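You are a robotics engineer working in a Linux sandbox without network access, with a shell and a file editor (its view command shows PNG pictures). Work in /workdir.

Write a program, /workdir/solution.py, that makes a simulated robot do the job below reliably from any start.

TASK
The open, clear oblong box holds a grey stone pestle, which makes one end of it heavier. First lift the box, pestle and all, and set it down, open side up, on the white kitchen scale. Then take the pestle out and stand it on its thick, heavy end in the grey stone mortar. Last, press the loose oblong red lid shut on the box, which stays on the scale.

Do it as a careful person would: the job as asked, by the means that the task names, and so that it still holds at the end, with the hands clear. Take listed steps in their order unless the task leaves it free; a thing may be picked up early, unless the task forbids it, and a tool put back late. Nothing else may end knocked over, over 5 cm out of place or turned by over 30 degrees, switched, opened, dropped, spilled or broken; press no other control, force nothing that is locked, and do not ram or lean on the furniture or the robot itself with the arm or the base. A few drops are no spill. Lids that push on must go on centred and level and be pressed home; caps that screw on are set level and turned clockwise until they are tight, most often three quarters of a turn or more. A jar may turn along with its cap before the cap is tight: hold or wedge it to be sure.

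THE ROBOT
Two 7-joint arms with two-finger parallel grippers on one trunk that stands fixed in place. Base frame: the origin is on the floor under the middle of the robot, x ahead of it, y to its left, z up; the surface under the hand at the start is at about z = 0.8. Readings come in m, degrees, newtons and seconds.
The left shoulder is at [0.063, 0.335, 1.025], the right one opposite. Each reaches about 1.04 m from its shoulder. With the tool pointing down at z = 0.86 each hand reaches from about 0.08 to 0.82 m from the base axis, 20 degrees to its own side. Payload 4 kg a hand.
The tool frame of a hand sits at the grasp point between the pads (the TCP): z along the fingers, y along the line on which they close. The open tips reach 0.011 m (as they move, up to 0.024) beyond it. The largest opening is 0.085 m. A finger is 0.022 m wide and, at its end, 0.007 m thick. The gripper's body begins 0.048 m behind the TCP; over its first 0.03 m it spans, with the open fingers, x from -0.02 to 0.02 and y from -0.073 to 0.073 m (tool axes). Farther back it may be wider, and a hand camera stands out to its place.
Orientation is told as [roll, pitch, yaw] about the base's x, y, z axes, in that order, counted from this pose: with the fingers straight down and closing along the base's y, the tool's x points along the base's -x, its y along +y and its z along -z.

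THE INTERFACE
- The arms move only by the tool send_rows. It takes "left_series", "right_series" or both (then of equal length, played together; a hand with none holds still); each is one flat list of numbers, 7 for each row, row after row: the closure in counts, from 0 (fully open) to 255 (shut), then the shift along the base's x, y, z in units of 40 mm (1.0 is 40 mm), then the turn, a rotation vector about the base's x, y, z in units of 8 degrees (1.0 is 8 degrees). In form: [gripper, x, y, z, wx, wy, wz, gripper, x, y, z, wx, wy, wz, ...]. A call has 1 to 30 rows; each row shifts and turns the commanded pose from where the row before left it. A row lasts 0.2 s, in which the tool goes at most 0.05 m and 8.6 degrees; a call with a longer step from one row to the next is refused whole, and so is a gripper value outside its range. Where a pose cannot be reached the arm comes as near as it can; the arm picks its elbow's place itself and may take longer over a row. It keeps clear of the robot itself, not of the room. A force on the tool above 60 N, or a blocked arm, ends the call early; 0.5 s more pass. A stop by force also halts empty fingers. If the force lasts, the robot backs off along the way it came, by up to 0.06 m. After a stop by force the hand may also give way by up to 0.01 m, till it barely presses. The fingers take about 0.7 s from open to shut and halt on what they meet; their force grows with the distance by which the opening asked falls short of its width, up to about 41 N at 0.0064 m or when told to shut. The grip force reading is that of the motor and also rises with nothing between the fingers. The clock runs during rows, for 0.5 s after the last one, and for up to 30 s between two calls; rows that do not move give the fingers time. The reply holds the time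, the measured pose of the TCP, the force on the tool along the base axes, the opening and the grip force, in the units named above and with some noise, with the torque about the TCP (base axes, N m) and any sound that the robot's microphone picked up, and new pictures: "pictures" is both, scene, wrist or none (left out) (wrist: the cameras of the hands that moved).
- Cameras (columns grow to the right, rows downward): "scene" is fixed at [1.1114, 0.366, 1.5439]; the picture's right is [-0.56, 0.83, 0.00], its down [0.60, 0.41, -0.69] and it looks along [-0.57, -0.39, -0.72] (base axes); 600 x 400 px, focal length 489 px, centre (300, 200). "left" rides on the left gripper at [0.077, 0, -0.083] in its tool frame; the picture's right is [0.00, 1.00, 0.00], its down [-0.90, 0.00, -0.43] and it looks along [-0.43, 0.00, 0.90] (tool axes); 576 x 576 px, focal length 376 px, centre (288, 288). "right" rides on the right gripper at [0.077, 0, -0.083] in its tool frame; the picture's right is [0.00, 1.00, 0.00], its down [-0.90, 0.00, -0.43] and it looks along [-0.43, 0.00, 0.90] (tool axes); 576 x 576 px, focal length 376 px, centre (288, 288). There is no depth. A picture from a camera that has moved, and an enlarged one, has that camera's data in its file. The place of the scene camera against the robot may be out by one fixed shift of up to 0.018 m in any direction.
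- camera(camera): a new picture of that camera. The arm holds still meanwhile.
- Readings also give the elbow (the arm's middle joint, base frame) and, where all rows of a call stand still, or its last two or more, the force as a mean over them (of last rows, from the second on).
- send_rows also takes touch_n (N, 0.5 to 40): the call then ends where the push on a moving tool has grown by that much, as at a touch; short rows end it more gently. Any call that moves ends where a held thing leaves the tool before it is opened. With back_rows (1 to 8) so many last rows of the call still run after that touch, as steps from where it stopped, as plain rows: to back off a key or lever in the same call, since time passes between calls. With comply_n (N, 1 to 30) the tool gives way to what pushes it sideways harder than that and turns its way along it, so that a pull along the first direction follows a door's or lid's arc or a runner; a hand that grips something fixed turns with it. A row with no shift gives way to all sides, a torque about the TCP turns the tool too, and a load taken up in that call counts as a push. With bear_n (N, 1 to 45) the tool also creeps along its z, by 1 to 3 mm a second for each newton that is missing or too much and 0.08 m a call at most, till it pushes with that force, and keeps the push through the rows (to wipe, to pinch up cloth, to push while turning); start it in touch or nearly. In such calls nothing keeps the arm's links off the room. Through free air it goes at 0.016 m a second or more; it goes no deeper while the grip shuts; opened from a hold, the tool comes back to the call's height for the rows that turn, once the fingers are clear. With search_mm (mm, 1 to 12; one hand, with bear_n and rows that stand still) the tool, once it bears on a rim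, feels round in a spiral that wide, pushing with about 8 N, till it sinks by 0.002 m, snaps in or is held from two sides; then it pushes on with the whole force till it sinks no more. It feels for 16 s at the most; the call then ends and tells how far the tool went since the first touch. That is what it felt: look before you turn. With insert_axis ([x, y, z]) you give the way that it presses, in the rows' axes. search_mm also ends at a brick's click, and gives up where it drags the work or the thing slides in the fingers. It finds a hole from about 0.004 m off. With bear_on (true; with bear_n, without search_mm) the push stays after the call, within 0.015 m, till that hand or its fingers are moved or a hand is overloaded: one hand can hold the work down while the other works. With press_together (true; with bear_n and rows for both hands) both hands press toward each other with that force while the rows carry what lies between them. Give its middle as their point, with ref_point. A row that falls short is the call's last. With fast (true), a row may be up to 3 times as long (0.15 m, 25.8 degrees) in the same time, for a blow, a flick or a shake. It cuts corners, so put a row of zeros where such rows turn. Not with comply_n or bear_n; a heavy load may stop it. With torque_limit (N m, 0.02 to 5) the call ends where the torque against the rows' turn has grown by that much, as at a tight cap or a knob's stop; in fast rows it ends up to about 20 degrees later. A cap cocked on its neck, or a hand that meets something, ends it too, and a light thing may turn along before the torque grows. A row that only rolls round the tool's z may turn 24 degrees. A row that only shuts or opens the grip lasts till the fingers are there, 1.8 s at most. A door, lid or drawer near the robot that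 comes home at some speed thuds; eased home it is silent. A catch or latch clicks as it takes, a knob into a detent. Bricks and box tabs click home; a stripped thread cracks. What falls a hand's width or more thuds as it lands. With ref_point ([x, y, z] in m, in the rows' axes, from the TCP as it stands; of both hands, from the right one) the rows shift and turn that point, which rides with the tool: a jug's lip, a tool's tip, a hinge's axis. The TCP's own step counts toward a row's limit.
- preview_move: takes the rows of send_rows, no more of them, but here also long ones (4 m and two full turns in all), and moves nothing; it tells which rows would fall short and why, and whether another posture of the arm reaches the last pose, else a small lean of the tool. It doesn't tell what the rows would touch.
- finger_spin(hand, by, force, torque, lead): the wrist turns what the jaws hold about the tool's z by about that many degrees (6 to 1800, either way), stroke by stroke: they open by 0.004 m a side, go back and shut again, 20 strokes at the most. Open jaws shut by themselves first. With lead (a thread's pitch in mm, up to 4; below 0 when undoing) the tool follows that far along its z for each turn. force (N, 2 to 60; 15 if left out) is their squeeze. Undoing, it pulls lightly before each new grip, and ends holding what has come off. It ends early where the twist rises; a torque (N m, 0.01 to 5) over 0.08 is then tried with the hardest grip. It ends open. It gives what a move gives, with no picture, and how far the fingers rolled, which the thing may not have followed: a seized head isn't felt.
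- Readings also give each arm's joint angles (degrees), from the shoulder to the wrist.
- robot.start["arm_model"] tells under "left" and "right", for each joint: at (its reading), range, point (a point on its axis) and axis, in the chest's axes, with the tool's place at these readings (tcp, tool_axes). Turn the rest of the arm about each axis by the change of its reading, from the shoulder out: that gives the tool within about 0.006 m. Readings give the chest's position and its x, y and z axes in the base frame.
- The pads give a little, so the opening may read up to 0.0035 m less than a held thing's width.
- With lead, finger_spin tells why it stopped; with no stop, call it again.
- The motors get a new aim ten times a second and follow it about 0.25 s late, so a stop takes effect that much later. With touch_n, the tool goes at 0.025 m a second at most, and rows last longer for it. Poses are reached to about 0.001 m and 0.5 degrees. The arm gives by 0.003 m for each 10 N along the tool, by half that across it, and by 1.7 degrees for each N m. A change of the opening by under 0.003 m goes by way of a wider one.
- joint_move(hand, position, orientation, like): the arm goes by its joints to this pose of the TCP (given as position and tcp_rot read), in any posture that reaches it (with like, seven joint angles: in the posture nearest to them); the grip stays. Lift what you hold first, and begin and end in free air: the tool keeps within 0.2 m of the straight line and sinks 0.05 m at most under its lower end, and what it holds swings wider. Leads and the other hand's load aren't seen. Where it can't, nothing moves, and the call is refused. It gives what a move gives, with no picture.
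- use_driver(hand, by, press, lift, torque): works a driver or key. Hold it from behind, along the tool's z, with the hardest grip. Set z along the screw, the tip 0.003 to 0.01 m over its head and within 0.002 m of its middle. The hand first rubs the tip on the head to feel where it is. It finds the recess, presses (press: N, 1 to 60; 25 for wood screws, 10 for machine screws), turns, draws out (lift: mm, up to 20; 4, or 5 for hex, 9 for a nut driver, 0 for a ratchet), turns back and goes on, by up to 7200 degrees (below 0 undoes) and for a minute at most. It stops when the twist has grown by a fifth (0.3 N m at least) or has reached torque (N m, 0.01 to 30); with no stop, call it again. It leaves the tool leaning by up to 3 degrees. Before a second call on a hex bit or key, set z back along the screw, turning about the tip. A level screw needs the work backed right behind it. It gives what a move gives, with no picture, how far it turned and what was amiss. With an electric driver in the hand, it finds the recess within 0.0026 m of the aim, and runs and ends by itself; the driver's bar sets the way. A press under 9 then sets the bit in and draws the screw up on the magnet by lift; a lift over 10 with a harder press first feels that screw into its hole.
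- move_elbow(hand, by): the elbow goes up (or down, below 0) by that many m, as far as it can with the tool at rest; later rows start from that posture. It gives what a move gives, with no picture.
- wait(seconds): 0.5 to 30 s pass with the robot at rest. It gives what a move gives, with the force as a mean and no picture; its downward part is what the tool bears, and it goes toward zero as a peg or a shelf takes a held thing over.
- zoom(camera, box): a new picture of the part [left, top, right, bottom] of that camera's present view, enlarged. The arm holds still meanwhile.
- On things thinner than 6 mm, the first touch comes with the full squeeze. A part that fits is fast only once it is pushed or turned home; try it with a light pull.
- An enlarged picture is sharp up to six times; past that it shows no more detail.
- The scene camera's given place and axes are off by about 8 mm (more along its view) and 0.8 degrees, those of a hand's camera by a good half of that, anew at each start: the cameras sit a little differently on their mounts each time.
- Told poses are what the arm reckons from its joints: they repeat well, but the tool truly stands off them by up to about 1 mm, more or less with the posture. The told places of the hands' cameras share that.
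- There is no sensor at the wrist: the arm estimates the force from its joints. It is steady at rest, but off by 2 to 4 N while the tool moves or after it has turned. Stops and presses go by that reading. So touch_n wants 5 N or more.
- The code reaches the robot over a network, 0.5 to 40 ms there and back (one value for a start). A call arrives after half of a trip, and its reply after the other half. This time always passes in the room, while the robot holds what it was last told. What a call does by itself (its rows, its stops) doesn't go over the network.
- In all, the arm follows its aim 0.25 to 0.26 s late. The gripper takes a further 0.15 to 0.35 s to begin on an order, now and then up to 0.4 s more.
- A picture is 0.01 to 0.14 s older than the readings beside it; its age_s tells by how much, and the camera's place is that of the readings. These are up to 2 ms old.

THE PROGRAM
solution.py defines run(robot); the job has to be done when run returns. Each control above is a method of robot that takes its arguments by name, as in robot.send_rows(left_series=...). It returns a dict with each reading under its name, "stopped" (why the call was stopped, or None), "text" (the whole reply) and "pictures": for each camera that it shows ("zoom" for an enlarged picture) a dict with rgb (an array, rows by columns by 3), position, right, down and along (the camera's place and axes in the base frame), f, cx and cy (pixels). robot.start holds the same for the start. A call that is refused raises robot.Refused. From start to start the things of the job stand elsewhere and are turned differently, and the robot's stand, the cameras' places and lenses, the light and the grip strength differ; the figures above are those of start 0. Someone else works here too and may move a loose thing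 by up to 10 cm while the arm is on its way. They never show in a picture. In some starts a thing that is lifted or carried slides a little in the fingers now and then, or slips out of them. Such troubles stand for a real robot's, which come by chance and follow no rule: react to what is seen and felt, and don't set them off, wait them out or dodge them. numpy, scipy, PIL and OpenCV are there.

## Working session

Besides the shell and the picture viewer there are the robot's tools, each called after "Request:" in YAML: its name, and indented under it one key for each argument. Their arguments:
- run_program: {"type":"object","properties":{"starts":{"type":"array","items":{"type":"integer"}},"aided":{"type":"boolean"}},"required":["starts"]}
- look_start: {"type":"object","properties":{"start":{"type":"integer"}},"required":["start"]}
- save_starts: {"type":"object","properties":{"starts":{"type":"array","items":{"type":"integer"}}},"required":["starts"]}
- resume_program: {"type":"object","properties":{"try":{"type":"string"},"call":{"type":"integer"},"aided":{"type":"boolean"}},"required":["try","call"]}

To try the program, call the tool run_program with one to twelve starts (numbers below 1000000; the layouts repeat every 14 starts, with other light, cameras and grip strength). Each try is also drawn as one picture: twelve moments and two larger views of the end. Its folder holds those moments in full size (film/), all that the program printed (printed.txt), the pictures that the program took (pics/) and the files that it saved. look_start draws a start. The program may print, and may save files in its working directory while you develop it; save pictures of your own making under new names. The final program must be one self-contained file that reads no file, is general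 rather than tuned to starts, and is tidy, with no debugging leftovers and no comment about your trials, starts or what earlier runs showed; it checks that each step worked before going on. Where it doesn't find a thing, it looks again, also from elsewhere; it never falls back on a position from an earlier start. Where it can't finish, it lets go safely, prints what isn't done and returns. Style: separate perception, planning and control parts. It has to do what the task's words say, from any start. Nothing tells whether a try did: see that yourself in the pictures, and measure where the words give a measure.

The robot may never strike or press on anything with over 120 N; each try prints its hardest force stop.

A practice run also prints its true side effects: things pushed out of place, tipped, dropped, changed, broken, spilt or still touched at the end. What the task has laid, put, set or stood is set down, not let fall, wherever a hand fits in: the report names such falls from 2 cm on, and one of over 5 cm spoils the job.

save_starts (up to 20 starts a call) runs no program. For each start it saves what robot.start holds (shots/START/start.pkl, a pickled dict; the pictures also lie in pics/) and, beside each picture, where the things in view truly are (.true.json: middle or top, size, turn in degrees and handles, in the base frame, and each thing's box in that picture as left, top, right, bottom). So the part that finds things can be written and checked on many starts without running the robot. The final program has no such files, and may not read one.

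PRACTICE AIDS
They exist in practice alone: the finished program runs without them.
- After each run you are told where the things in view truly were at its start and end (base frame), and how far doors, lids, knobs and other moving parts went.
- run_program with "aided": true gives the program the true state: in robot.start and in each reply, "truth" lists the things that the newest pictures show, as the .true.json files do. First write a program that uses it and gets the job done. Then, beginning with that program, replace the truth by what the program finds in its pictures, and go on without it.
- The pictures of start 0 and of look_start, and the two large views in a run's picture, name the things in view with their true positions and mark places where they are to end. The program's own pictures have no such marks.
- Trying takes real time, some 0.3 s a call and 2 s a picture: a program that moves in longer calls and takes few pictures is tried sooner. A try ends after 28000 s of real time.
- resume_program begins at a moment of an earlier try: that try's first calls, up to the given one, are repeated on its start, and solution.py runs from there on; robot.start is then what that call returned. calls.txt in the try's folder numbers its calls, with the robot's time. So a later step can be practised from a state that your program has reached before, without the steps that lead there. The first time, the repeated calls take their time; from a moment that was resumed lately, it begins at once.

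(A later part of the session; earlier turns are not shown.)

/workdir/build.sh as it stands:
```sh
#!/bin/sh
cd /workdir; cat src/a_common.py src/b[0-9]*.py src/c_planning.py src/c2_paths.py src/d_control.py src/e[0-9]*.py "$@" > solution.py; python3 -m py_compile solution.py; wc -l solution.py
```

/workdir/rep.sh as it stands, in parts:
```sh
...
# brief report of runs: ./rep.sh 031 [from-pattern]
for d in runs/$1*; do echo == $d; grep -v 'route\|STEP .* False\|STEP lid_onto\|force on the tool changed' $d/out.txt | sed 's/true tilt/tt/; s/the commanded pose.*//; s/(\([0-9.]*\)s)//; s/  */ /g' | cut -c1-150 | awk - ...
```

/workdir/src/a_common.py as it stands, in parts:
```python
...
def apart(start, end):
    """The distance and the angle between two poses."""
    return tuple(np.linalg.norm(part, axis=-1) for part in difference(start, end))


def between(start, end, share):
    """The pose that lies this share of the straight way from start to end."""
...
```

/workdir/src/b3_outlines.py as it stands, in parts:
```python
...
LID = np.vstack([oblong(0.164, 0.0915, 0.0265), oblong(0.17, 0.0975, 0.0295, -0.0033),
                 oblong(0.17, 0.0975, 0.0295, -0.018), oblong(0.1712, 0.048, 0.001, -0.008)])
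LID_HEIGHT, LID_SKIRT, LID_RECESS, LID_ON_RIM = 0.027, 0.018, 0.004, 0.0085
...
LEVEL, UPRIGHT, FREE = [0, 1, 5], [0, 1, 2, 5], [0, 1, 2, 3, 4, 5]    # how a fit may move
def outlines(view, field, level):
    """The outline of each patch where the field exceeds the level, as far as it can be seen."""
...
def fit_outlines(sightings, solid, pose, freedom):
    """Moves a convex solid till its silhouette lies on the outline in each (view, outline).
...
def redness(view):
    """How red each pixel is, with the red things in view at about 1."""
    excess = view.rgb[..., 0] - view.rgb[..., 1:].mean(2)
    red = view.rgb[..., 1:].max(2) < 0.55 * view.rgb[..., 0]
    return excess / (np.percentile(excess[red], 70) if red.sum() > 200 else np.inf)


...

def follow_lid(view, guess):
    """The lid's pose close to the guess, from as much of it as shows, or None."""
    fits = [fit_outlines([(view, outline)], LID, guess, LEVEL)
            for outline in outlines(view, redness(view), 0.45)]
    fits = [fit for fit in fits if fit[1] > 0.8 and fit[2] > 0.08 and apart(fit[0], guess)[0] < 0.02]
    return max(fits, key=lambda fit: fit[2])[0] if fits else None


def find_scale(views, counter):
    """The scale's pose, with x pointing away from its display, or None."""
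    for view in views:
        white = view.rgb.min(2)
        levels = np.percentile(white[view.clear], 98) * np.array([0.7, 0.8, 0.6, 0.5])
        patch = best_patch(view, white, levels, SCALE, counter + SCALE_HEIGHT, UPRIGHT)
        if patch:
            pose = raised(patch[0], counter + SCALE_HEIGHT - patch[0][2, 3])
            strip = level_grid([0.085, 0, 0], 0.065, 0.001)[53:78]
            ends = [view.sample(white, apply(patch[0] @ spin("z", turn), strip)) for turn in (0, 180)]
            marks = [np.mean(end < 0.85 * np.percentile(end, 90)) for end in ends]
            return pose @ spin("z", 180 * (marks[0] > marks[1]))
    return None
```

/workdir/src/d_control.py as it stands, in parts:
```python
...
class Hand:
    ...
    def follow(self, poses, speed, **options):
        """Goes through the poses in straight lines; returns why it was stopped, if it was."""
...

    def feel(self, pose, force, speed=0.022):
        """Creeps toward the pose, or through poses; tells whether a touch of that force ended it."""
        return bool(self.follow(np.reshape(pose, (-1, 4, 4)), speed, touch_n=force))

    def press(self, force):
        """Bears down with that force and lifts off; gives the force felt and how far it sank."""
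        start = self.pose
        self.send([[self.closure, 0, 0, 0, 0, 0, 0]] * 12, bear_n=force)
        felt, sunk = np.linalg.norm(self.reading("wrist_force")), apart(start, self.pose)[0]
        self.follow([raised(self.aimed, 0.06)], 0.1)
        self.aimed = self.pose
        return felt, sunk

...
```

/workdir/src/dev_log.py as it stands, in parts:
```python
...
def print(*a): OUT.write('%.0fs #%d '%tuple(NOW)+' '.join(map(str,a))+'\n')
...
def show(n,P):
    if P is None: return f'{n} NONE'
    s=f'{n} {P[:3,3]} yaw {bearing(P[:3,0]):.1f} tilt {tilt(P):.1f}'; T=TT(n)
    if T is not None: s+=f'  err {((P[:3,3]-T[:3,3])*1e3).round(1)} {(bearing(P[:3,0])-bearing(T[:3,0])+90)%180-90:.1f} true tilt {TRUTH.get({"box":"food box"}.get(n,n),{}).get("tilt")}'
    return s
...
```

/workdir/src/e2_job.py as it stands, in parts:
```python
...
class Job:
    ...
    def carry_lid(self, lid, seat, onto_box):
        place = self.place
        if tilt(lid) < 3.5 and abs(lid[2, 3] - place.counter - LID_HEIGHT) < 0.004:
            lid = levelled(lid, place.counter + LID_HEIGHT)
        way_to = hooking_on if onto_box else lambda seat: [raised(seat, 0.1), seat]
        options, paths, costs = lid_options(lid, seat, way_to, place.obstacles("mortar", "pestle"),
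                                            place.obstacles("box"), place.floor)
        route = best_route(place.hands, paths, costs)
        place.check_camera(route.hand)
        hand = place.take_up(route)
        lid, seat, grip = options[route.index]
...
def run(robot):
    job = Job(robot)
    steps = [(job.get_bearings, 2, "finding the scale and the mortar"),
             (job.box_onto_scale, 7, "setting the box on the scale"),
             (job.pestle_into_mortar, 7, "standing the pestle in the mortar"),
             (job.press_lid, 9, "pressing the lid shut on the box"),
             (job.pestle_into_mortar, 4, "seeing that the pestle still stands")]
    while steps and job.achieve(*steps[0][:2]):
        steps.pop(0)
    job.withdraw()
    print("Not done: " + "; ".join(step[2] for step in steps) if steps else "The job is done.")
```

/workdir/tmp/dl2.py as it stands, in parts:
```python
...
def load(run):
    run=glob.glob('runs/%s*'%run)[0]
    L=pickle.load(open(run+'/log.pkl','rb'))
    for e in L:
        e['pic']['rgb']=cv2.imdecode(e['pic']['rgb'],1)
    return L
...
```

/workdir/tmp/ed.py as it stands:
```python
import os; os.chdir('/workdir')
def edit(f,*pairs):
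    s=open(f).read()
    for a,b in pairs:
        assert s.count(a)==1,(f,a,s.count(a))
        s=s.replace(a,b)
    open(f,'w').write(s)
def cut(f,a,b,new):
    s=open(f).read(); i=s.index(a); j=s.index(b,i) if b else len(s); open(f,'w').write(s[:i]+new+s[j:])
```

```bash
cd /workdir && ls runs | tr '\n' ' '; echo; ls runs/039_start212; cat runs/039_start212/*.txt | grep -v '^[0-9]*s #' | head -5; cat > tmp/mv.py <<'E'
import pickle,glob,numpy as np
for d in sorted(glob.glob('runs/*')):
    try: L=pickle.load(open(d+'/log.pkl','rb'))
    except Exception as e: continue
    if not L or not isinstance(L,list) or 'truth' not in L[0]: continue
    seq={}
    for e in L:
        tr=e['truth']
        if isinstance(tr,list): tr={t['name']:t for t in tr}
        for n,t in tr.items():
            p=np.array((t.get('centre') or t.get('top')))[:3]
            s=seq.setdefault(n,[])
            if not s or np.linalg.norm(s[-1][1][:2]-p[:2])>0.012: s.append((e.get('n'),p))
    out=[]
    for n,s in seq.items():
        if len(s)>1 and n not in('pestle',):
            if n in('food box','lid'):
                s2=[x for x in s if x[1][2]<0.835]
                if len(s2)<2: continue
                s=s2
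            out.append(n+' '+' '.join('#%s %s'%(k,p.round(3)) for k,p in s))
    print(d,out)
E
python3 tmp/mv.py | cut -c1-260
```

```text
002_start0 003_start11 004_start11 005_start11 006_start11 007_start11 008_start11 009_start11 010_start11 011_start11 012_start11 012_start25 012_start39 013_start11 013_start53 013_start67 014_start53 015_start53 016_start53 017_start53 018_start0 019_start0 020_start53 021_start0 022_start0 023_start0 024_start0 025_start0 025_start7 026_start100 026_start101 026_start102 026_start103 026_start104 026_start106 026_start109 026_start111 026_start99 027_start99 028_start200 029_start200 030_start201 030_start202 030_start203 030_start204 031_start204 031_start205 031_start206 031_start207 032_start207 033_start207 034_start206 035_start206 036_start99 037_start99 038_start99 039_start208 039_start209 039_start210 039_start211 039_start212 039_start213 
calls.txt
film
film.png
log.pkl
out.txt
pics
printed.txt
solution.py
1 0.1 s camera
2 4.6 s joint_move
3 7.8 s joint_move
4 8.5 s send_rows
5 9.2 s send_rows
runs/021_start0 []
runs/022_start0 []
runs/025_start0 []
runs/025_start7 ['bean paste lump #None [0.978 0.311 0.811] #None [0.991 0.276 0.812] #None [0.978 0.311 0.811] #None [0.991 0.276 0.812] #None [0.978 0.311 0.811]', 'banana leaf #None [1.275 0.123 0.808] #None [1.256 0.137 0.801]']
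runs/026_start100 []
runs/026_start101 []
runs/026_start102 ['bean paste lump #None [0.978 0.241 0.811] #None [0.991 0.205 0.812]']
runs/026_start103 ['bean paste lump #None [0.907 0.311 0.811] #None [0.92  0.275 0.812]']
runs/026_start104 ['bean paste lump #None [0.955 0.24  0.812] #None [0.943 0.276 0.811] #None [0.955 0.24  0.812]', 'untied leaf parcel #None [0.987 0.403 0.811] #None [1.018 0.433 0.81 ]']
runs/026_start106 ['bean paste lump #None [0.943 0.347 0.811] #None [0.955 0.311 0.812] #None [0.943 0.347 0.811] #None [0.955 0.311 0.812] #None [0.943 0.347 0.811]', 'untied leaf parcel #None [0.987 0.474 0.811] #None [1.018 0.504 0.81 ]']
runs/026_start109 ['bean paste lump #None [0.556 0.845 0.812] #None [0.522 0.862 0.811] #None [0.556 0.845 0.812] #None [0.522 0.862 0.811] #None [0.556 0.845 0.812] #None [0.522 0.862 0.811]', 'untied leaf parcel #None [0.463 0.983 0.811] #None [0.464 1.026 0
runs/026_start111 ['bean paste lump #None [0.472 0.912 0.811] #None [0.506 0.895 0.812] #None [0.472 0.912 0.811]', 'banana leaf #None [0.815 0.988 0.808] #None [0.792 0.985 0.801]']
runs/026_start99 ['bean paste lump #None [0.955 0.24  0.812] #None [0.943 0.276 0.811] #None [0.955 0.24  0.812] #None [0.943 0.276 0.811] #None [0.955 0.24  0.812] #None [0.943 0.276 0.811]']
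runs/028_start200 ['food box #7 [0.717 0.155 0.83 ] #97 [0.704 0.161 0.83 ]', 'bean paste lump #31 [0.991 0.205 0.812] #86 [0.978 0.241 0.811] #97 [0.991 0.205 0.812] #100 [0.978 0.241 0.811] #110 [0.991 0.205 0.812] #157 [0.978 0.241 0.811] #189 [0.991 0.205 
runs/029_start200 ['bean paste lump #31 [0.991 0.205 0.812] #86 [0.978 0.241 0.811] #100 [0.991 0.205 0.812] #136 [0.978 0.241 0.811]']
runs/030_start201 ['food box #7 [0.647 0.225 0.83 ] #252 [0.703 0.065 0.83 ]', 'lid #7 [0.757 0.092 0.818] #160 [0.746 0.086 0.818] #198 [0.515 0.108 0.829]', 'bean paste lump #31 [0.907 0.311 0.811] #59 [0.92  0.276 0.812] #90 [0.907 0.311 0.811] #119 [0.92  
runs/030_start202 ['lid #7 [0.792 0.057 0.818] #170 [0.631 0.055 0.828]', 'bean paste lump #52 [0.955 0.24  0.812] #65 [0.943 0.276 0.811] #71 [0.955 0.24  0.812] #79 [0.943 0.276 0.811] #94 [0.955 0.24  0.812] #138 [0.943 0.276 0.811] #197 [0.955 0.24  0.812]
runs/030_start203 ['bean paste lump #8 [0.978 0.311 0.811] #14 [0.991 0.275 0.812] #32 [0.978 0.311 0.811] #50 [0.991 0.275 0.812] #62 [0.978 0.311 0.811] #75 [0.991 0.275 0.812] #81 [0.978 0.311 0.811]', 'untied leaf parcel #75 [1.022 0.439 0.811] #109 [1.054
runs/030_start204 ['bean paste lump #8 [0.955 0.311 0.812] #32 [0.943 0.347 0.811] #56 [0.955 0.311 0.812]']
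runs/031_start204 ['bean paste lump #8 [0.955 0.311 0.812] #32 [0.943 0.347 0.811] #56 [0.955 0.311 0.812]']
runs/031_start205 ['food box #7 [0.682 0.19  0.83 ] #83 [0.642 0.224 0.83 ]', 'bean paste lump #31 [0.955 0.24  0.812] #59 [0.943 0.276 0.811] #83 [0.955 0.24  0.812] #86 [0.943 0.276 0.811] #95 [0.955 0.24  0.812] #114 [0.943 0.276 0.811] #117 [0.955 0.24  0.
runs/031_start206 ['leaf shred #7 [0.73  0.381 0.801] #247 [1.19  0.303 0.801]', 'untied leaf parcel #77 [0.951 0.439 0.811] #83 [0.983 0.468 0.81 ] #140 [0.951 0.439 0.811]']
runs/031_start207 ['bean paste lump #7 [0.522 0.862 0.811] #49 [0.556 0.845 0.812] #52 [0.522 0.862 0.811] #74 [0.556 0.845 0.812] #80 [0.522 0.862 0.811]', 'banana leaf #13 [0.865 0.938 0.808] #80 [0.842 0.935 0.801] #107 [0.865 0.938 0.808] #110 [0.842 0.935
runs/039_start208 ['food box #7 [0.647 0.225 0.83 ] #95 [0.596 0.152 0.83 ]', 'bean paste lump #58 [0.907 0.311 0.811] #83 [0.92  0.275 0.812] #125 [0.907 0.311 0.811] #244 [0.92  0.275 0.812] #264 [0.907 0.311 0.811]', 'untied leaf parcel #77 [0.951 0.439 0.8
runs/039_start209 ['bean paste lump #7 [0.472 0.912 0.811] #49 [0.506 0.895 0.812] #52 [0.472 0.912 0.811] #74 [0.506 0.895 0.812] #80 [0.472 0.912 0.811] #146 [0.506 0.895 0.812] #180 [0.472 0.912 0.811]', 'banana leaf #7 [0.792 0.985 0.801] #107 [0.815 0.988
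runs/039_start210 ['food box #7 [0.647 0.225 0.83 ] #83 [0.605 0.255 0.83 ]', 'bean paste lump #31 [0.92  0.276 0.812] #46 [0.907 0.311 0.811] #59 [0.92  0.276 0.812] #71 [0.907 0.311 0.811]', 'untied leaf parcel #71 [0.983 0.468 0.81 ] #83 [0.951 0.439 0.811]
runs/039_start211 ['bean paste lump #58 [0.955 0.24  0.812] #178 [0.943 0.276 0.811]']
runs/039_start212 ['bean paste lump #31 [0.92  0.275 0.812] #46 [0.907 0.311 0.811] #84 [0.92  0.275 0.812] #90 [0.907 0.311 0.811] #123 [0.92  0.275 0.812] #190 [0.907 0.311 0.811]', 'untied leaf parcel #65 [0.951 0.439 0.811] #84 [0.983 0.468 0.81 ] #190 [0.
runs/039_start213 ['bean paste lump #8 [0.955 0.311 0.812] #32 [0.943 0.347 0.811] #35 [0.955 0.311 0.812] #44 [0.943 0.347 0.811] #56 [0.955 0.311 0.812] #126 [0.943 0.347 0.811]']
```

```bash
cd /workdir && for r in 031_start205 039_start208 039_start210; do echo == $r; grep -v 'route' runs/$r/out.txt | sed 's/true tilt/tt/; s/the commanded pose.*//; s/(\([0-9.]*\)s)//; s/  */ /g' | cut -c1-150 | awk '/STEP box_onto_scale True/{exit} /see box|recheck|: |shut|feel|stop/{print}' ; done
```

```text
== 031_start205
54s #40 see box [0.6804 0.1877 0.8602] yaw 41.0 tilt 0.0 err [-1.6 -2.3 -0.3] -0.0 tt 0 far 
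68s #46 see box [0.6805 0.1895 0.8602] yaw 40.8 tilt 0.0 err [-1.5 -0.5 -0.3] -0.2 tt 0 
118s #71 recheck box [0.6811 0.1911 0.8602] yaw 40.8 tilt 0.0 err [-0.9 1.1 -0.3] -0.2 tt 0
125s #74 feel 8 False [-0.2 -0.2 -0. ] F [-1.6 2.1 0.7]
126s #75 shut 0.0068
129s #77 stop send_rows row 3 (left hand): the force on the tool changed by as much as was asked; the commanded p
129s #77 feel 9 True [ 0.1 0.7 57.5] F [-0.4 -0.2 -1. ]
130s #78 box_onto_scale: the box has tilted in the fingers
138s #86 see box [0.6411 0.2242 0.8596] yaw 38.9 tilt 0.0 err [-0.9 0.2 -0.9] -0.1 tt 0 
155s #95 recheck box [0.6408 0.2245 0.8596] yaw 38.8 tilt 0.0 err [-1.2 0.5 -0.9] -0.2 tt 0
162s #98 feel 8 False [ 0.2 0.3 -0.5] F [-0.8 1. 1.6]
164s #99 shut 0.0068
170s #102 stop send_rows row 11 (left hand): the force on the tool changed by as much as was asked; the commanded 
170s #102 feel 14 True [ 1.6 -0.4 12.2] F [ 2.7 -1.7 -0.4]
183s #111 see box [ 0.5534 -0.0183 0.8776] yaw 75.9 tilt 0.0 err [-1.6 0.7 -0.9] -0.1 tt 0 
== 039_start208
69s #52 see box [0.6458 0.226 0.8599] yaw 40.9 tilt 0.0 err [-1.2 1. -0.6] -0.1 tt 0 far 
87s #58 see box [0.6465 0.2264 0.8599] yaw 40.7 tilt 0.0 err [-0.5 1.4 -0.6] -0.3 tt 0 
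141s #83 recheck box [0.6474 0.2253 0.8599] yaw 40.9 tilt 0.0 err [ 0.4 0.3 -0.6] -0.1 tt 0
148s #86 feel 8 False [-0.2 0.1 -0.1] F [ 1.9 -0.9 0.5]
150s #87 shut 0.0068
154s #89 stop send_rows row 11 (left hand): the held thing left the tool; 
155s #90 box_onto_scale: the left hand was stopped in row 11 (left hand): the held thing left the tool; 
164s #98 see box [0.5975 0.1528 0.8599] yaw 95.5 tilt 0.0 err [ 1.5 0.8 -0.6] 0.5 tt 0 
173s #104 see box [0.5966 0.1529 0.8599] yaw 95.6 tilt 0.0 err [ 0.6 0.9 -0.6] 0.6 tt 0 
209s #125 recheck box [0.5969 0.1513 0.8599] yaw 95.4 tilt 0.0 err [ 0.9 -0.7 -0.6] 0.4 tt 0
216s #128 feel 8 False [-0.4 0.4 -0.3] F [1.4 0.6 1.4]
218s #129 shut 0.0068
224s #132 feel 14 False [-0.3 -1. 6.1] F [-2.4 -2.4 8.2]
234s #141 see box [0.5221 0.0163 0.8785] yaw 136.4 tilt 0.0 err [ 0.1 1.3 -0. ] 0.4 tt 0 
== 039_start210
56s #40 see box [0.6471 0.2253 0.8601] yaw 40.5 tilt 0.0 err [ 0.1 0.3 -0.4] -0.5 tt 0 far 
71s #46 see box [0.6469 0.2264 0.8601] yaw 40.6 tilt 0.0 err [-0.1 1.4 -0.4] -0.4 tt 0 
121s #71 recheck box [0.6472 0.2265 0.8601] yaw 40.8 tilt 0.0 err [ 0.2 1.5 -0.4] -0.2 tt 0
128s #74 feel 8 False [-0.1 0.1 -0.8] F [-1.1 1.5 2.8]
130s #75 shut 0.007
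132s #77 stop send_rows row 3 (left hand): the force on the tool changed by as much as was asked; the commanded p
132s #77 feel 9 True [-0.3 -0. 58.2] F [-0.3 -0.7 -1.1]
133s #78 box_onto_scale: the box has tilted in the fingers
146s #86 see box [0.6062 0.2564 0.8601] yaw 39.1 tilt 0.0 err [ 1.2 1.4 -0.4] 0.1 tt 0 
166s #95 recheck box [0.6056 0.2567 0.8601] yaw 39.1 tilt 0.0 err [ 0.6 1.7 -0.4] 0.1 tt 0
174s #98 feel 8 False [ 0.2 -0.4 -0.2] F [0.5 1.5 1.9]
175s #99 shut 0.007
183s #102 stop send_rows row 11 (left hand): the force on the tool changed by as much as was asked; the commanded 
183s #102 feel 14 True [ 1.2 0.3 12.7] F [ 0.4 -0.4 -0.2]
193s #111 see box [0.525 0.0217 0.8782] yaw 106.2 tilt 0.0 err [ 1. 1.7 -0.3] 0.2 tt 0 
```

```bash
cd /workdir && cat > tmp/e40.py <<'E'
exec(open('/workdir/tmp/ed.py').read())
cut('src/d_control.py','    def feel(self','    def press(self','''    def feel(self, pose, force, speed=0.022):
        """Creeps toward the pose, or through poses; tells whether a touch kept it from the end."""
        if self.follow(np.reshape(pose, (-1, 4, 4)), speed, touch_n=force):
            return True
        held_back = apart(self.pose, self.aimed)[0] > 0.006
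        if held_back:
            self.follow([between(self.aimed, self.pose, 0.6)], speed)
        return held_back

''')
cut('src/b3_outlines.py','def follow_lid(','def find_scale(','''def follow_lid(view, guess):
    """The lid's pose close to the guess, from as much of it as shows, or None."""
    for freedom in (LEVEL, UPRIGHT):
        fits = [fit_outlines([(view, outline)], LID, guess, freedom)
                for outline in outlines(view, redness(view), 0.45)]
        fits = [(covered, pose) for pose, fitting, covered in fits
                if fitting > 0.8 and covered > 0.08 and apart(pose, guess)[0] < 0.02]
        if fits:
            return max(fits, key=lambda fit: fit[0])[1]
    return None


''')
edit('src/e2_job.py',('abs(lid[2, 3] - place.counter - LID_HEIGHT) < 0.004','abs(lid[2, 3] - place.counter - LID_HEIGHT) < 0.01'),
 ('(job.press_lid, 9,','(job.press_lid, 16,'))
E
python3 tmp/e40.py && ./build.sh src/dev_log.py
```

```text
1596 solution.py
```

Request:
run_program:
  starts: [214,215,216,217]
  aided: true

```text
start 214: the program ran to its end; ended at 323 s after 189 calls; force stops 0; side effects: none; picture: runs/040_start214/film.png
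truly, at the start (base frame, m): food box middle [0.717, 0.154, 0.83], turned -139.0 degrees; kitchen scale pan top [0.593, -0.055, 0.818], turned -135.0 degrees; pestle middle [0.717, 0.153, 0.843], turned -130.0 degrees; mortar top [0.994, -0.109, 0.824], turned 133.0 degrees; tongs middle [0.417, -0.184, 0.815], turned -43.0 degrees; kitchen scale tare button middle [0.48, -0.021, 0.819], slid to -0.0 (shut 0.0, open 0.002); kitchen scale middle [0.58, -0.042, 0.809], turned -135.0 degrees; soup spoon middle [0.605, -0.265, 0.809], turned -131.0 degrees; bean tub lid middle [0.781, -0.237, 0.897], turned -135.0 degrees; bean tub middle [0.781, -0.237, 0.85], turned -135.0 degrees; steel mixing bowl middle [0.693, -0.41, 0.845], turned -135.0 degrees
truly, at the end (base frame, m): food box middle [0.602, -0.058, 0.848], turned -75.0 degrees; pestle middle [0.988, -0.108, 0.899], turned -6.0 degrees; mortar top [0.994, -0.109, 0.824], turned 133.0 degrees; bean tub lid middle [0.781, -0.237, 0.897], turned -135.0 degrees; starch tub lid middle [0.898, -0.332, 0.897], turned -135.0 degrees; bean tub middle [0.781, -0.237, 0.85], turned -135.0 degrees; mortar middle [0.994, -0.109, 0.845], turned 133.0 degrees; starch tub middle [0.898, -0.332, 0.85], turned -135.0 degrees; lid middle [0.602, -0.057, 0.879], turned -75.0 degrees; steel mixing bowl middle [0.693, -0.41, 0.845], turned -135.0 degrees; kitchen scale middle [0.58, -0.042, 0.809], turned -135.0 degrees; soup spoon middle [0.605, -0.265, 0.809], turned -131.0 degrees
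truly, parts that move: kitchen scale tare button slides from 0 (shut) to 2 (open) mm: -0 at the start, -0 to -0 on the way, -0 at the end
323s #189 The job is done.

start 215: the program ran to its end; ended at 304 s after 184 calls; force stops 0; side effects: none; picture: runs/040_start215/film.png
truly, at the start (base frame, m): food box middle [0.647, 0.225, 0.83], turned -139.0 degrees; kitchen scale pan top [0.522, 0.016, 0.818], turned -135.0 degrees; pestle middle [0.646, 0.224, 0.843], turned -130.0 degrees; mortar top [0.906, 0.042, 0.824], turned 125.0 degrees; tongs middle [0.347, -0.114, 0.815], turned -43.0 degrees; soup spoon middle [0.534, -0.194, 0.809], turned -131.0 degrees; kitchen scale tare button middle [0.409, 0.05, 0.819], slid to -0.0 (shut 0.0, open 0.002); kitchen scale middle [0.509, 0.028, 0.809], turned -135.0 degrees; bean tub lid middle [0.711, -0.166, 0.897], turned -135.0 degrees; bean tub middle [0.711, -0.166, 0.85], turned -135.0 degrees; steel mixing bowl middle [0.622, -0.339, 0.845], turned -135.0 degrees; leaf shred middle [0.724, 0.39, 0.801]; leaf shred middle [0.73, 0.381, 0.801]; lid middle [0.757, 0.092, 0.818], turned -135.0 degrees; starch tub lid middle [0.827, -0.261, 0.897], turned -135.0 degrees
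truly, at the end (base frame, m): food box middle [0.527, 0.015, 0.848], turned 105.0 degrees; pestle middle [0.896, 0.037, 0.899], turned 25.0 degrees; mortar top [0.906, 0.042, 0.824], turned 125.0 degrees; bean tub lid middle [0.711, -0.166, 0.897], turned -135.0 degrees; mortar middle [0.906, 0.042, 0.845], turned 125.0 degrees; bean tub middle [0.711, -0.166, 0.85], turned -135.0 degrees; lid middle [0.527, 0.015, 0.877], turned -75.0 degrees; starch tub lid middle [0.827, -0.261, 0.897], turned -135.0 degrees; kitchen scale middle [0.509, 0.028, 0.809], turned -135.0 degrees; starch tub middle [0.827, -0.261, 0.85], turned -135.0 degrees; glass paste bowl middle [0.888, 0.293, 0.832], turned -135.0 degrees; bean paste lump middle [0.92, 0.276, 0.812]; soup spoon middle [0.534, -0.194, 0.809], turned -131.0 degrees; kitchen scale tare button middle [0.409, 0.05, 0.819], slid to -0.0 (shut 0.0, open 0.002); bean paste lump middle [0.907, 0.311, 0.811]; steel mixing bowl middle [0.622, -0.339, 0.845], turned -135.0 degrees
truly, parts that move: kitchen scale tare button slides from 0 (shut) to 2 (open) mm: -0 at the start, -0 to -0 on the way, -0 at the end
304s #184 The job is done.

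start 216: the program ran to its end; ended at 327 s after 194 calls; force stops 0; side effects: none; picture: runs/040_start216/film.png
truly, at the start (base frame, m): food box middle [0.682, 0.19, 0.83], turned -139.0 degrees; kitchen scale pan top [0.557, -0.02, 0.818], turned -135.0 degrees; pestle middle [0.682, 0.188, 0.843], turned -130.0 degrees; mortar top [0.912, -0.14, 0.824], turned 31.0 degrees; kitchen scale tare button middle [0.445, 0.015, 0.819], slid to -0.0 (shut 0.0, open 0.002); tongs middle [0.382, -0.149, 0.815], turned -43.0 degrees; kitchen scale middle [0.544, -0.007, 0.809], turned -135.0 degrees; soup spoon middle [0.569, -0.23, 0.809], turned -131.0 degrees
truly, at the end (base frame, m): food box middle [0.564, -0.019, 0.848], turned 107.0 degrees; pestle middle [0.907, -0.137, 0.899], turned -37.0 degrees; mortar top [0.912, -0.14, 0.824], turned 31.0 degrees; bean tub lid middle [0.746, -0.201, 0.897], turned -135.0 degrees; bean tub middle [0.746, -0.201, 0.85], turned -135.0 degrees; mortar middle [0.912, -0.14, 0.845], turned 31.0 degrees; starch tub lid middle [0.863, -0.297, 0.897], turned -135.0 degrees; lid middle [0.564, -0.019, 0.877], turned -74.0 degrees; starch tub middle [0.863, -0.297, 0.85], turned -135.0 degrees; kitchen scale middle [0.545, -0.007, 0.809], turned -135.0 degrees; steel mixing bowl middle [0.658, -0.375, 0.845], turned -135.0 degrees; soup spoon middle [0.569, -0.23, 0.809], turned -131.0 degrees; kitchen scale tare button middle [0.445, 0.015, 0.819], slid to -0.0 (shut 0.0, open 0.002); glass paste bowl middle [0.923, 0.257, 0.832], turned -135.0 degrees
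truly, parts that move: kitchen scale tare button slides from 0 (shut) to 2 (open) mm: -0 at the start, -0 to -0 on the way, -0 at the end
327s #194 The job is done.

start 217: the program ran to its end; ended at 279 s after 172 calls; force stops 0; side effects: none; picture: runs/040_start217/film.png
truly, at the start (base frame, m): food box middle [0.717, 0.225, 0.83], turned -139.0 degrees; kitchen scale pan top [0.593, 0.016, 0.818], turned -135.0 degrees; pestle middle [0.717, 0.224, 0.843], turned -130.0 degrees; mortar top [0.977, 0.023, 0.824], turned 165.0 degrees; soup spoon middle [0.605, -0.194, 0.809], turned -131.0 degrees; tongs middle [0.417, -0.114, 0.815], turned -43.0 degrees; bean tub lid middle [0.781, -0.166, 0.897], turned -135.0 degrees; kitchen scale middle [0.58, 0.028, 0.809], turned -135.0 degrees; kitchen scale tare button middle [0.48, 0.05, 0.819], slid to -0.0 (shut 0.0, open 0.002); steel mixing bowl middle [0.693, -0.339, 0.845], turned -135.0 degrees; bean tub middle [0.781, -0.166, 0.85], turned -135.0 degrees; starch tub lid middle [0.898, -0.262, 0.897], turned -135.0 degrees; starch tub middle [0.898, -0.262, 0.85], turned -135.0 degrees; lid middle [0.827, 0.092, 0.818], turned -135.0 degrees
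truly, at the end (base frame, m): food box middle [0.592, 0.011, 0.848], turned -105.0 degrees; pestle middle [0.971, 0.027, 0.899], turned -21.0 degrees; mortar top [0.977, 0.023, 0.824], turned 165.0 degrees; mortar middle [0.977, 0.023, 0.845], turned 165.0 degrees; lid middle [0.592, 0.011, 0.877], turned -105.0 degrees; bean tub lid middle [0.781, -0.166, 0.897], turned -135.0 degrees; glass paste bowl middle [0.959, 0.292, 0.832], turned -135.0 degrees; bean tub middle [0.781, -0.166, 0.85], turned -135.0 degrees; bean paste lump middle [0.991, 0.275, 0.812]; kitchen scale middle [0.58, 0.028, 0.809], turned -135.0 degrees; bean paste lump middle [0.978, 0.311, 0.811]; starch tub lid middle [0.898, -0.262, 0.897], turned -135.0 degrees; starch tub middle [0.898, -0.262, 0.85], turned -135.0 degrees; kitchen scale tare button middle [0.48, 0.05, 0.819], slid to -0.0 (shut 0.0, open 0.002)
truly, parts that move: kitchen scale tare button slides from 0 (shut) to 2 (open) mm: -0 at the start, -0 to -0 on the way, -0 at the end
279s #172 The job is done.
```

```bash
cd /workdir; for d in runs/040*; do echo == $d; grep ': \|stop\|NONE\|lag\|truth lid\|nudge\|press \|feel 10\|feel 9\|feel 14\|calibrate\|see lid' $d/out.txt | grep -v 'force on the tool changed' | sed 's/true tilt/tt/; s/(\([0-9.]*\)s)//; s/  */ /g' | cut -c1-130; done
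```

```text
== runs/040_start214
19s #16 calibrate [ 1.4 -3.8 0.7] [-0.31 -0.18 -0.18] 0.7994 
35s #28 see mortar NONE far 
115s #74 calibrate [-0. 1.9 -2.7] [-0.48 0.29 -0.07] 0.7996 
139s #84 lag follow left [ 0. -1. 6.] [ 0. -1. -0.] at [ 0.5574 -0.0751 0.8691] q [ 45.6 53.6 15.1 53.7 -11.7 73.2 -138.2] want 
140s #85 feel 14 True [ 0.4 -0.9 6.4] F [-0.2 -1.1 3.2]
209s #116 feel 9 True [ 1.1 0.2 26.6] F [ 0.1 -0.7 1.3]
234s #134 see lid [0.8292 0.0219 0.8281] yaw 45.1 tilt 0.8 err [2.2 0.9 1.3] 0.1 tt 0 
281s #158 feel 10 False [-0.1 -0.3 -0.3] F [ 1.2 -0.5 0. ]
283s #161 truth lid [0.602, -0.057, 0.879] -75.0 0 box [0.602, -0.057, 0.848] -75.0 0
295s #169 see lid [ 0.6034 -0.0565 0.8873] yaw 104.6 tilt 0.5 err [ 1.4 0.5 -0.5] -0.4 tt 0 
307s #175 lag follow right [ -0. -0. -30.] [ 0. -0. 0.] at [ 0.6035 -0.057 0.9671] q [25.9 45.8 -1.6 57.2 1.4 76.9 17.7] want 
307s #175 press [39.6854 0.0022]
316s #183 see lid [ 0.604 -0.0567 0.8874] yaw 104.6 tilt 0.3 err [ 2. 0.3 -0.4] -0.4 tt 0 
== runs/040_start215
24s #17 calibrate [-1. 3.4 -2.9] [-0.3 -0.12 0.25] 0.7993 
79s #53 Checking the left camera: it is out of reach
79s #53 Checking the left camera: it is out of reach
103s #68 calibrate [-5.3 0.2 -5.9] [ 0.15 -0.11 -0.13] 0.8003 
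127s #78 lag follow left [2. 0. 7.] [-0. 1. -0.] at [0.5583 0.0365 0.869 ] q [ 24.7 45.8 -10.3 70.1 7.4 65.1 40. ] want 
128s #79 feel 14 True [1.6 0.3 7.1] F [-3. -1.2 2.4]
196s #111 feel 9 True [ 1. 0.3 14.6] F [1.4 1.4 1.5]
221s #129 see lid [0.7563 0.0924 0.8282] yaw 45.2 tilt 1.4 err [-0.7 0.4 1.4] 0.2 tt 0 
267s #153 feel 10 False [-0.1 -0.4 0.5] F [-0.3 0. 1.5]
269s #156 truth lid [0.527, 0.015, 0.88] -75.0 2 box [0.527, 0.016, 0.849] 105.0 0
277s #164 see lid [0.5264 0.0153 0.8868] yaw 105.0 tilt 0.7 err [-0.6 0.3 -1. ] -0.0 tt 0 
289s #170 lag follow left [ -1. 1. -28.] [0. 0. 0.] at [0.527 0.015 0.9671] q [ 33.7 39.1 -0.3 70. 0.3 70.9 -34.2] want 
289s #170 press [40.1359 0.0021]
297s #178 see lid [0.5257 0.0152 0.8859] yaw 105.0 tilt 1.0 err [-1.3 0.2 0.1] -0.0 tt 0 
== runs/040_start216
19s #16 calibrate [0.9 0.4 0.3] [ 0.54 -0.15 0.14] 0.7995 
35s #28 see mortar NONE far 
44s #34 see mortar NONE far 
121s #80 calibrate [-0.4 -1.3 -6.5] [0.02 0.09 0.19] 0.7999 
146s #90 lag follow left [2. 0. 8.] [-0. 1. 0.] at [0.5953 0.0023 0.8692] q [27.3 52.7 -9. 55.4 6.7 72.9 40.1] want 
147s #91 feel 14 True [ 0.3 -0.1 7.2] F [-0.5 -0.4 3. ]
214s #123 feel 9 True [ 0.1 -0.1 18.2] F [ 2.4 -2. 0.8]
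238s #140 see lid [0.7933 0.0584 0.8275] yaw 44.9 tilt 0.8 err [1.3 1.4 0.7] -0.1 tt 0 
286s #163 feel 10 False [ 0.4 -0.5 0.7] F [-0.5 0.6 2.7]
288s #166 truth lid [0.564, -0.019, 0.88] -73.0 2 box [0.564, -0.019, 0.848] 106.0 0
298s #174 see lid [ 0.5656 -0.0195 0.8857] yaw 106.4 tilt 1.3 err [ 1.6 -0.5 -2.1] 0.4 tt 0 
311s #180 lag follow left [ 0. 1. -31.] [-0. 0. -0.] at [ 0.5656 -0.0203 0.967 ] q [ 33.9 46.9 -1.2 55.4 0.6 77.6 -34.6] want 
311s #180 press [41.1349 0.0023]
319s #188 see lid [ 0.5652 -0.0195 0.8845] yaw 106.4 tilt 1.6 err [ 1.2 -0.5 -1.3] 0.4 tt 0 
== runs/040_start217
30s #17 calibrate [-0.5 2.4 0.7] [-0.26 0.05 0.36] 0.8017 
47s #29 see mortar NONE far 
111s #69 lag follow left [ 1. -1. 7.] [-0. -1. 0.] at [0.5524 0.0192 0.8714] q [ 36.5 44.4 8.2 71.9 -6. 62.9 -103.2] want 
112s #70 feel 14 True [ 1.2 -0.8 6.6] F [0.1 0.3 3.5]
175s #101 feel 9 True [ 0.2 -0.2 21.1] F [-1.1 -0.5 -1.8]
200s #119 see lid [0.829 0.0937 0.8309] yaw 44.9 tilt 1.1 err [2. 1.7 4.1] -0.1 tt 0 
238s #141 feel 10 True [-14.1 3.9 17.3] F [-1.3 2.2 0.7]
241s #144 truth lid [0.592, 0.011, 0.879] -105.0 0 box [0.592, 0.012, 0.848] -105.0 0
251s #152 see lid [0.5935 0.0136 0.8891] yaw 75.3 tilt 0.6 err [1.5 2.6 1.3] 0.3 tt 0 
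263s #158 lag follow left [ -1. 0. -29.] [-0. -0. 0.] at [0.5937 0.0134 0.9678] q [30. 47.4 -1.6 53.8 1.4 78.4 13.8] want 
263s #158 press [39.8147 0.0028]
272s #166 see lid [0.5936 0.0137 0.888 ] yaw 75.3 tilt 0.5 err [1.6 2.7 2.2] 0.3 tt 0 
```

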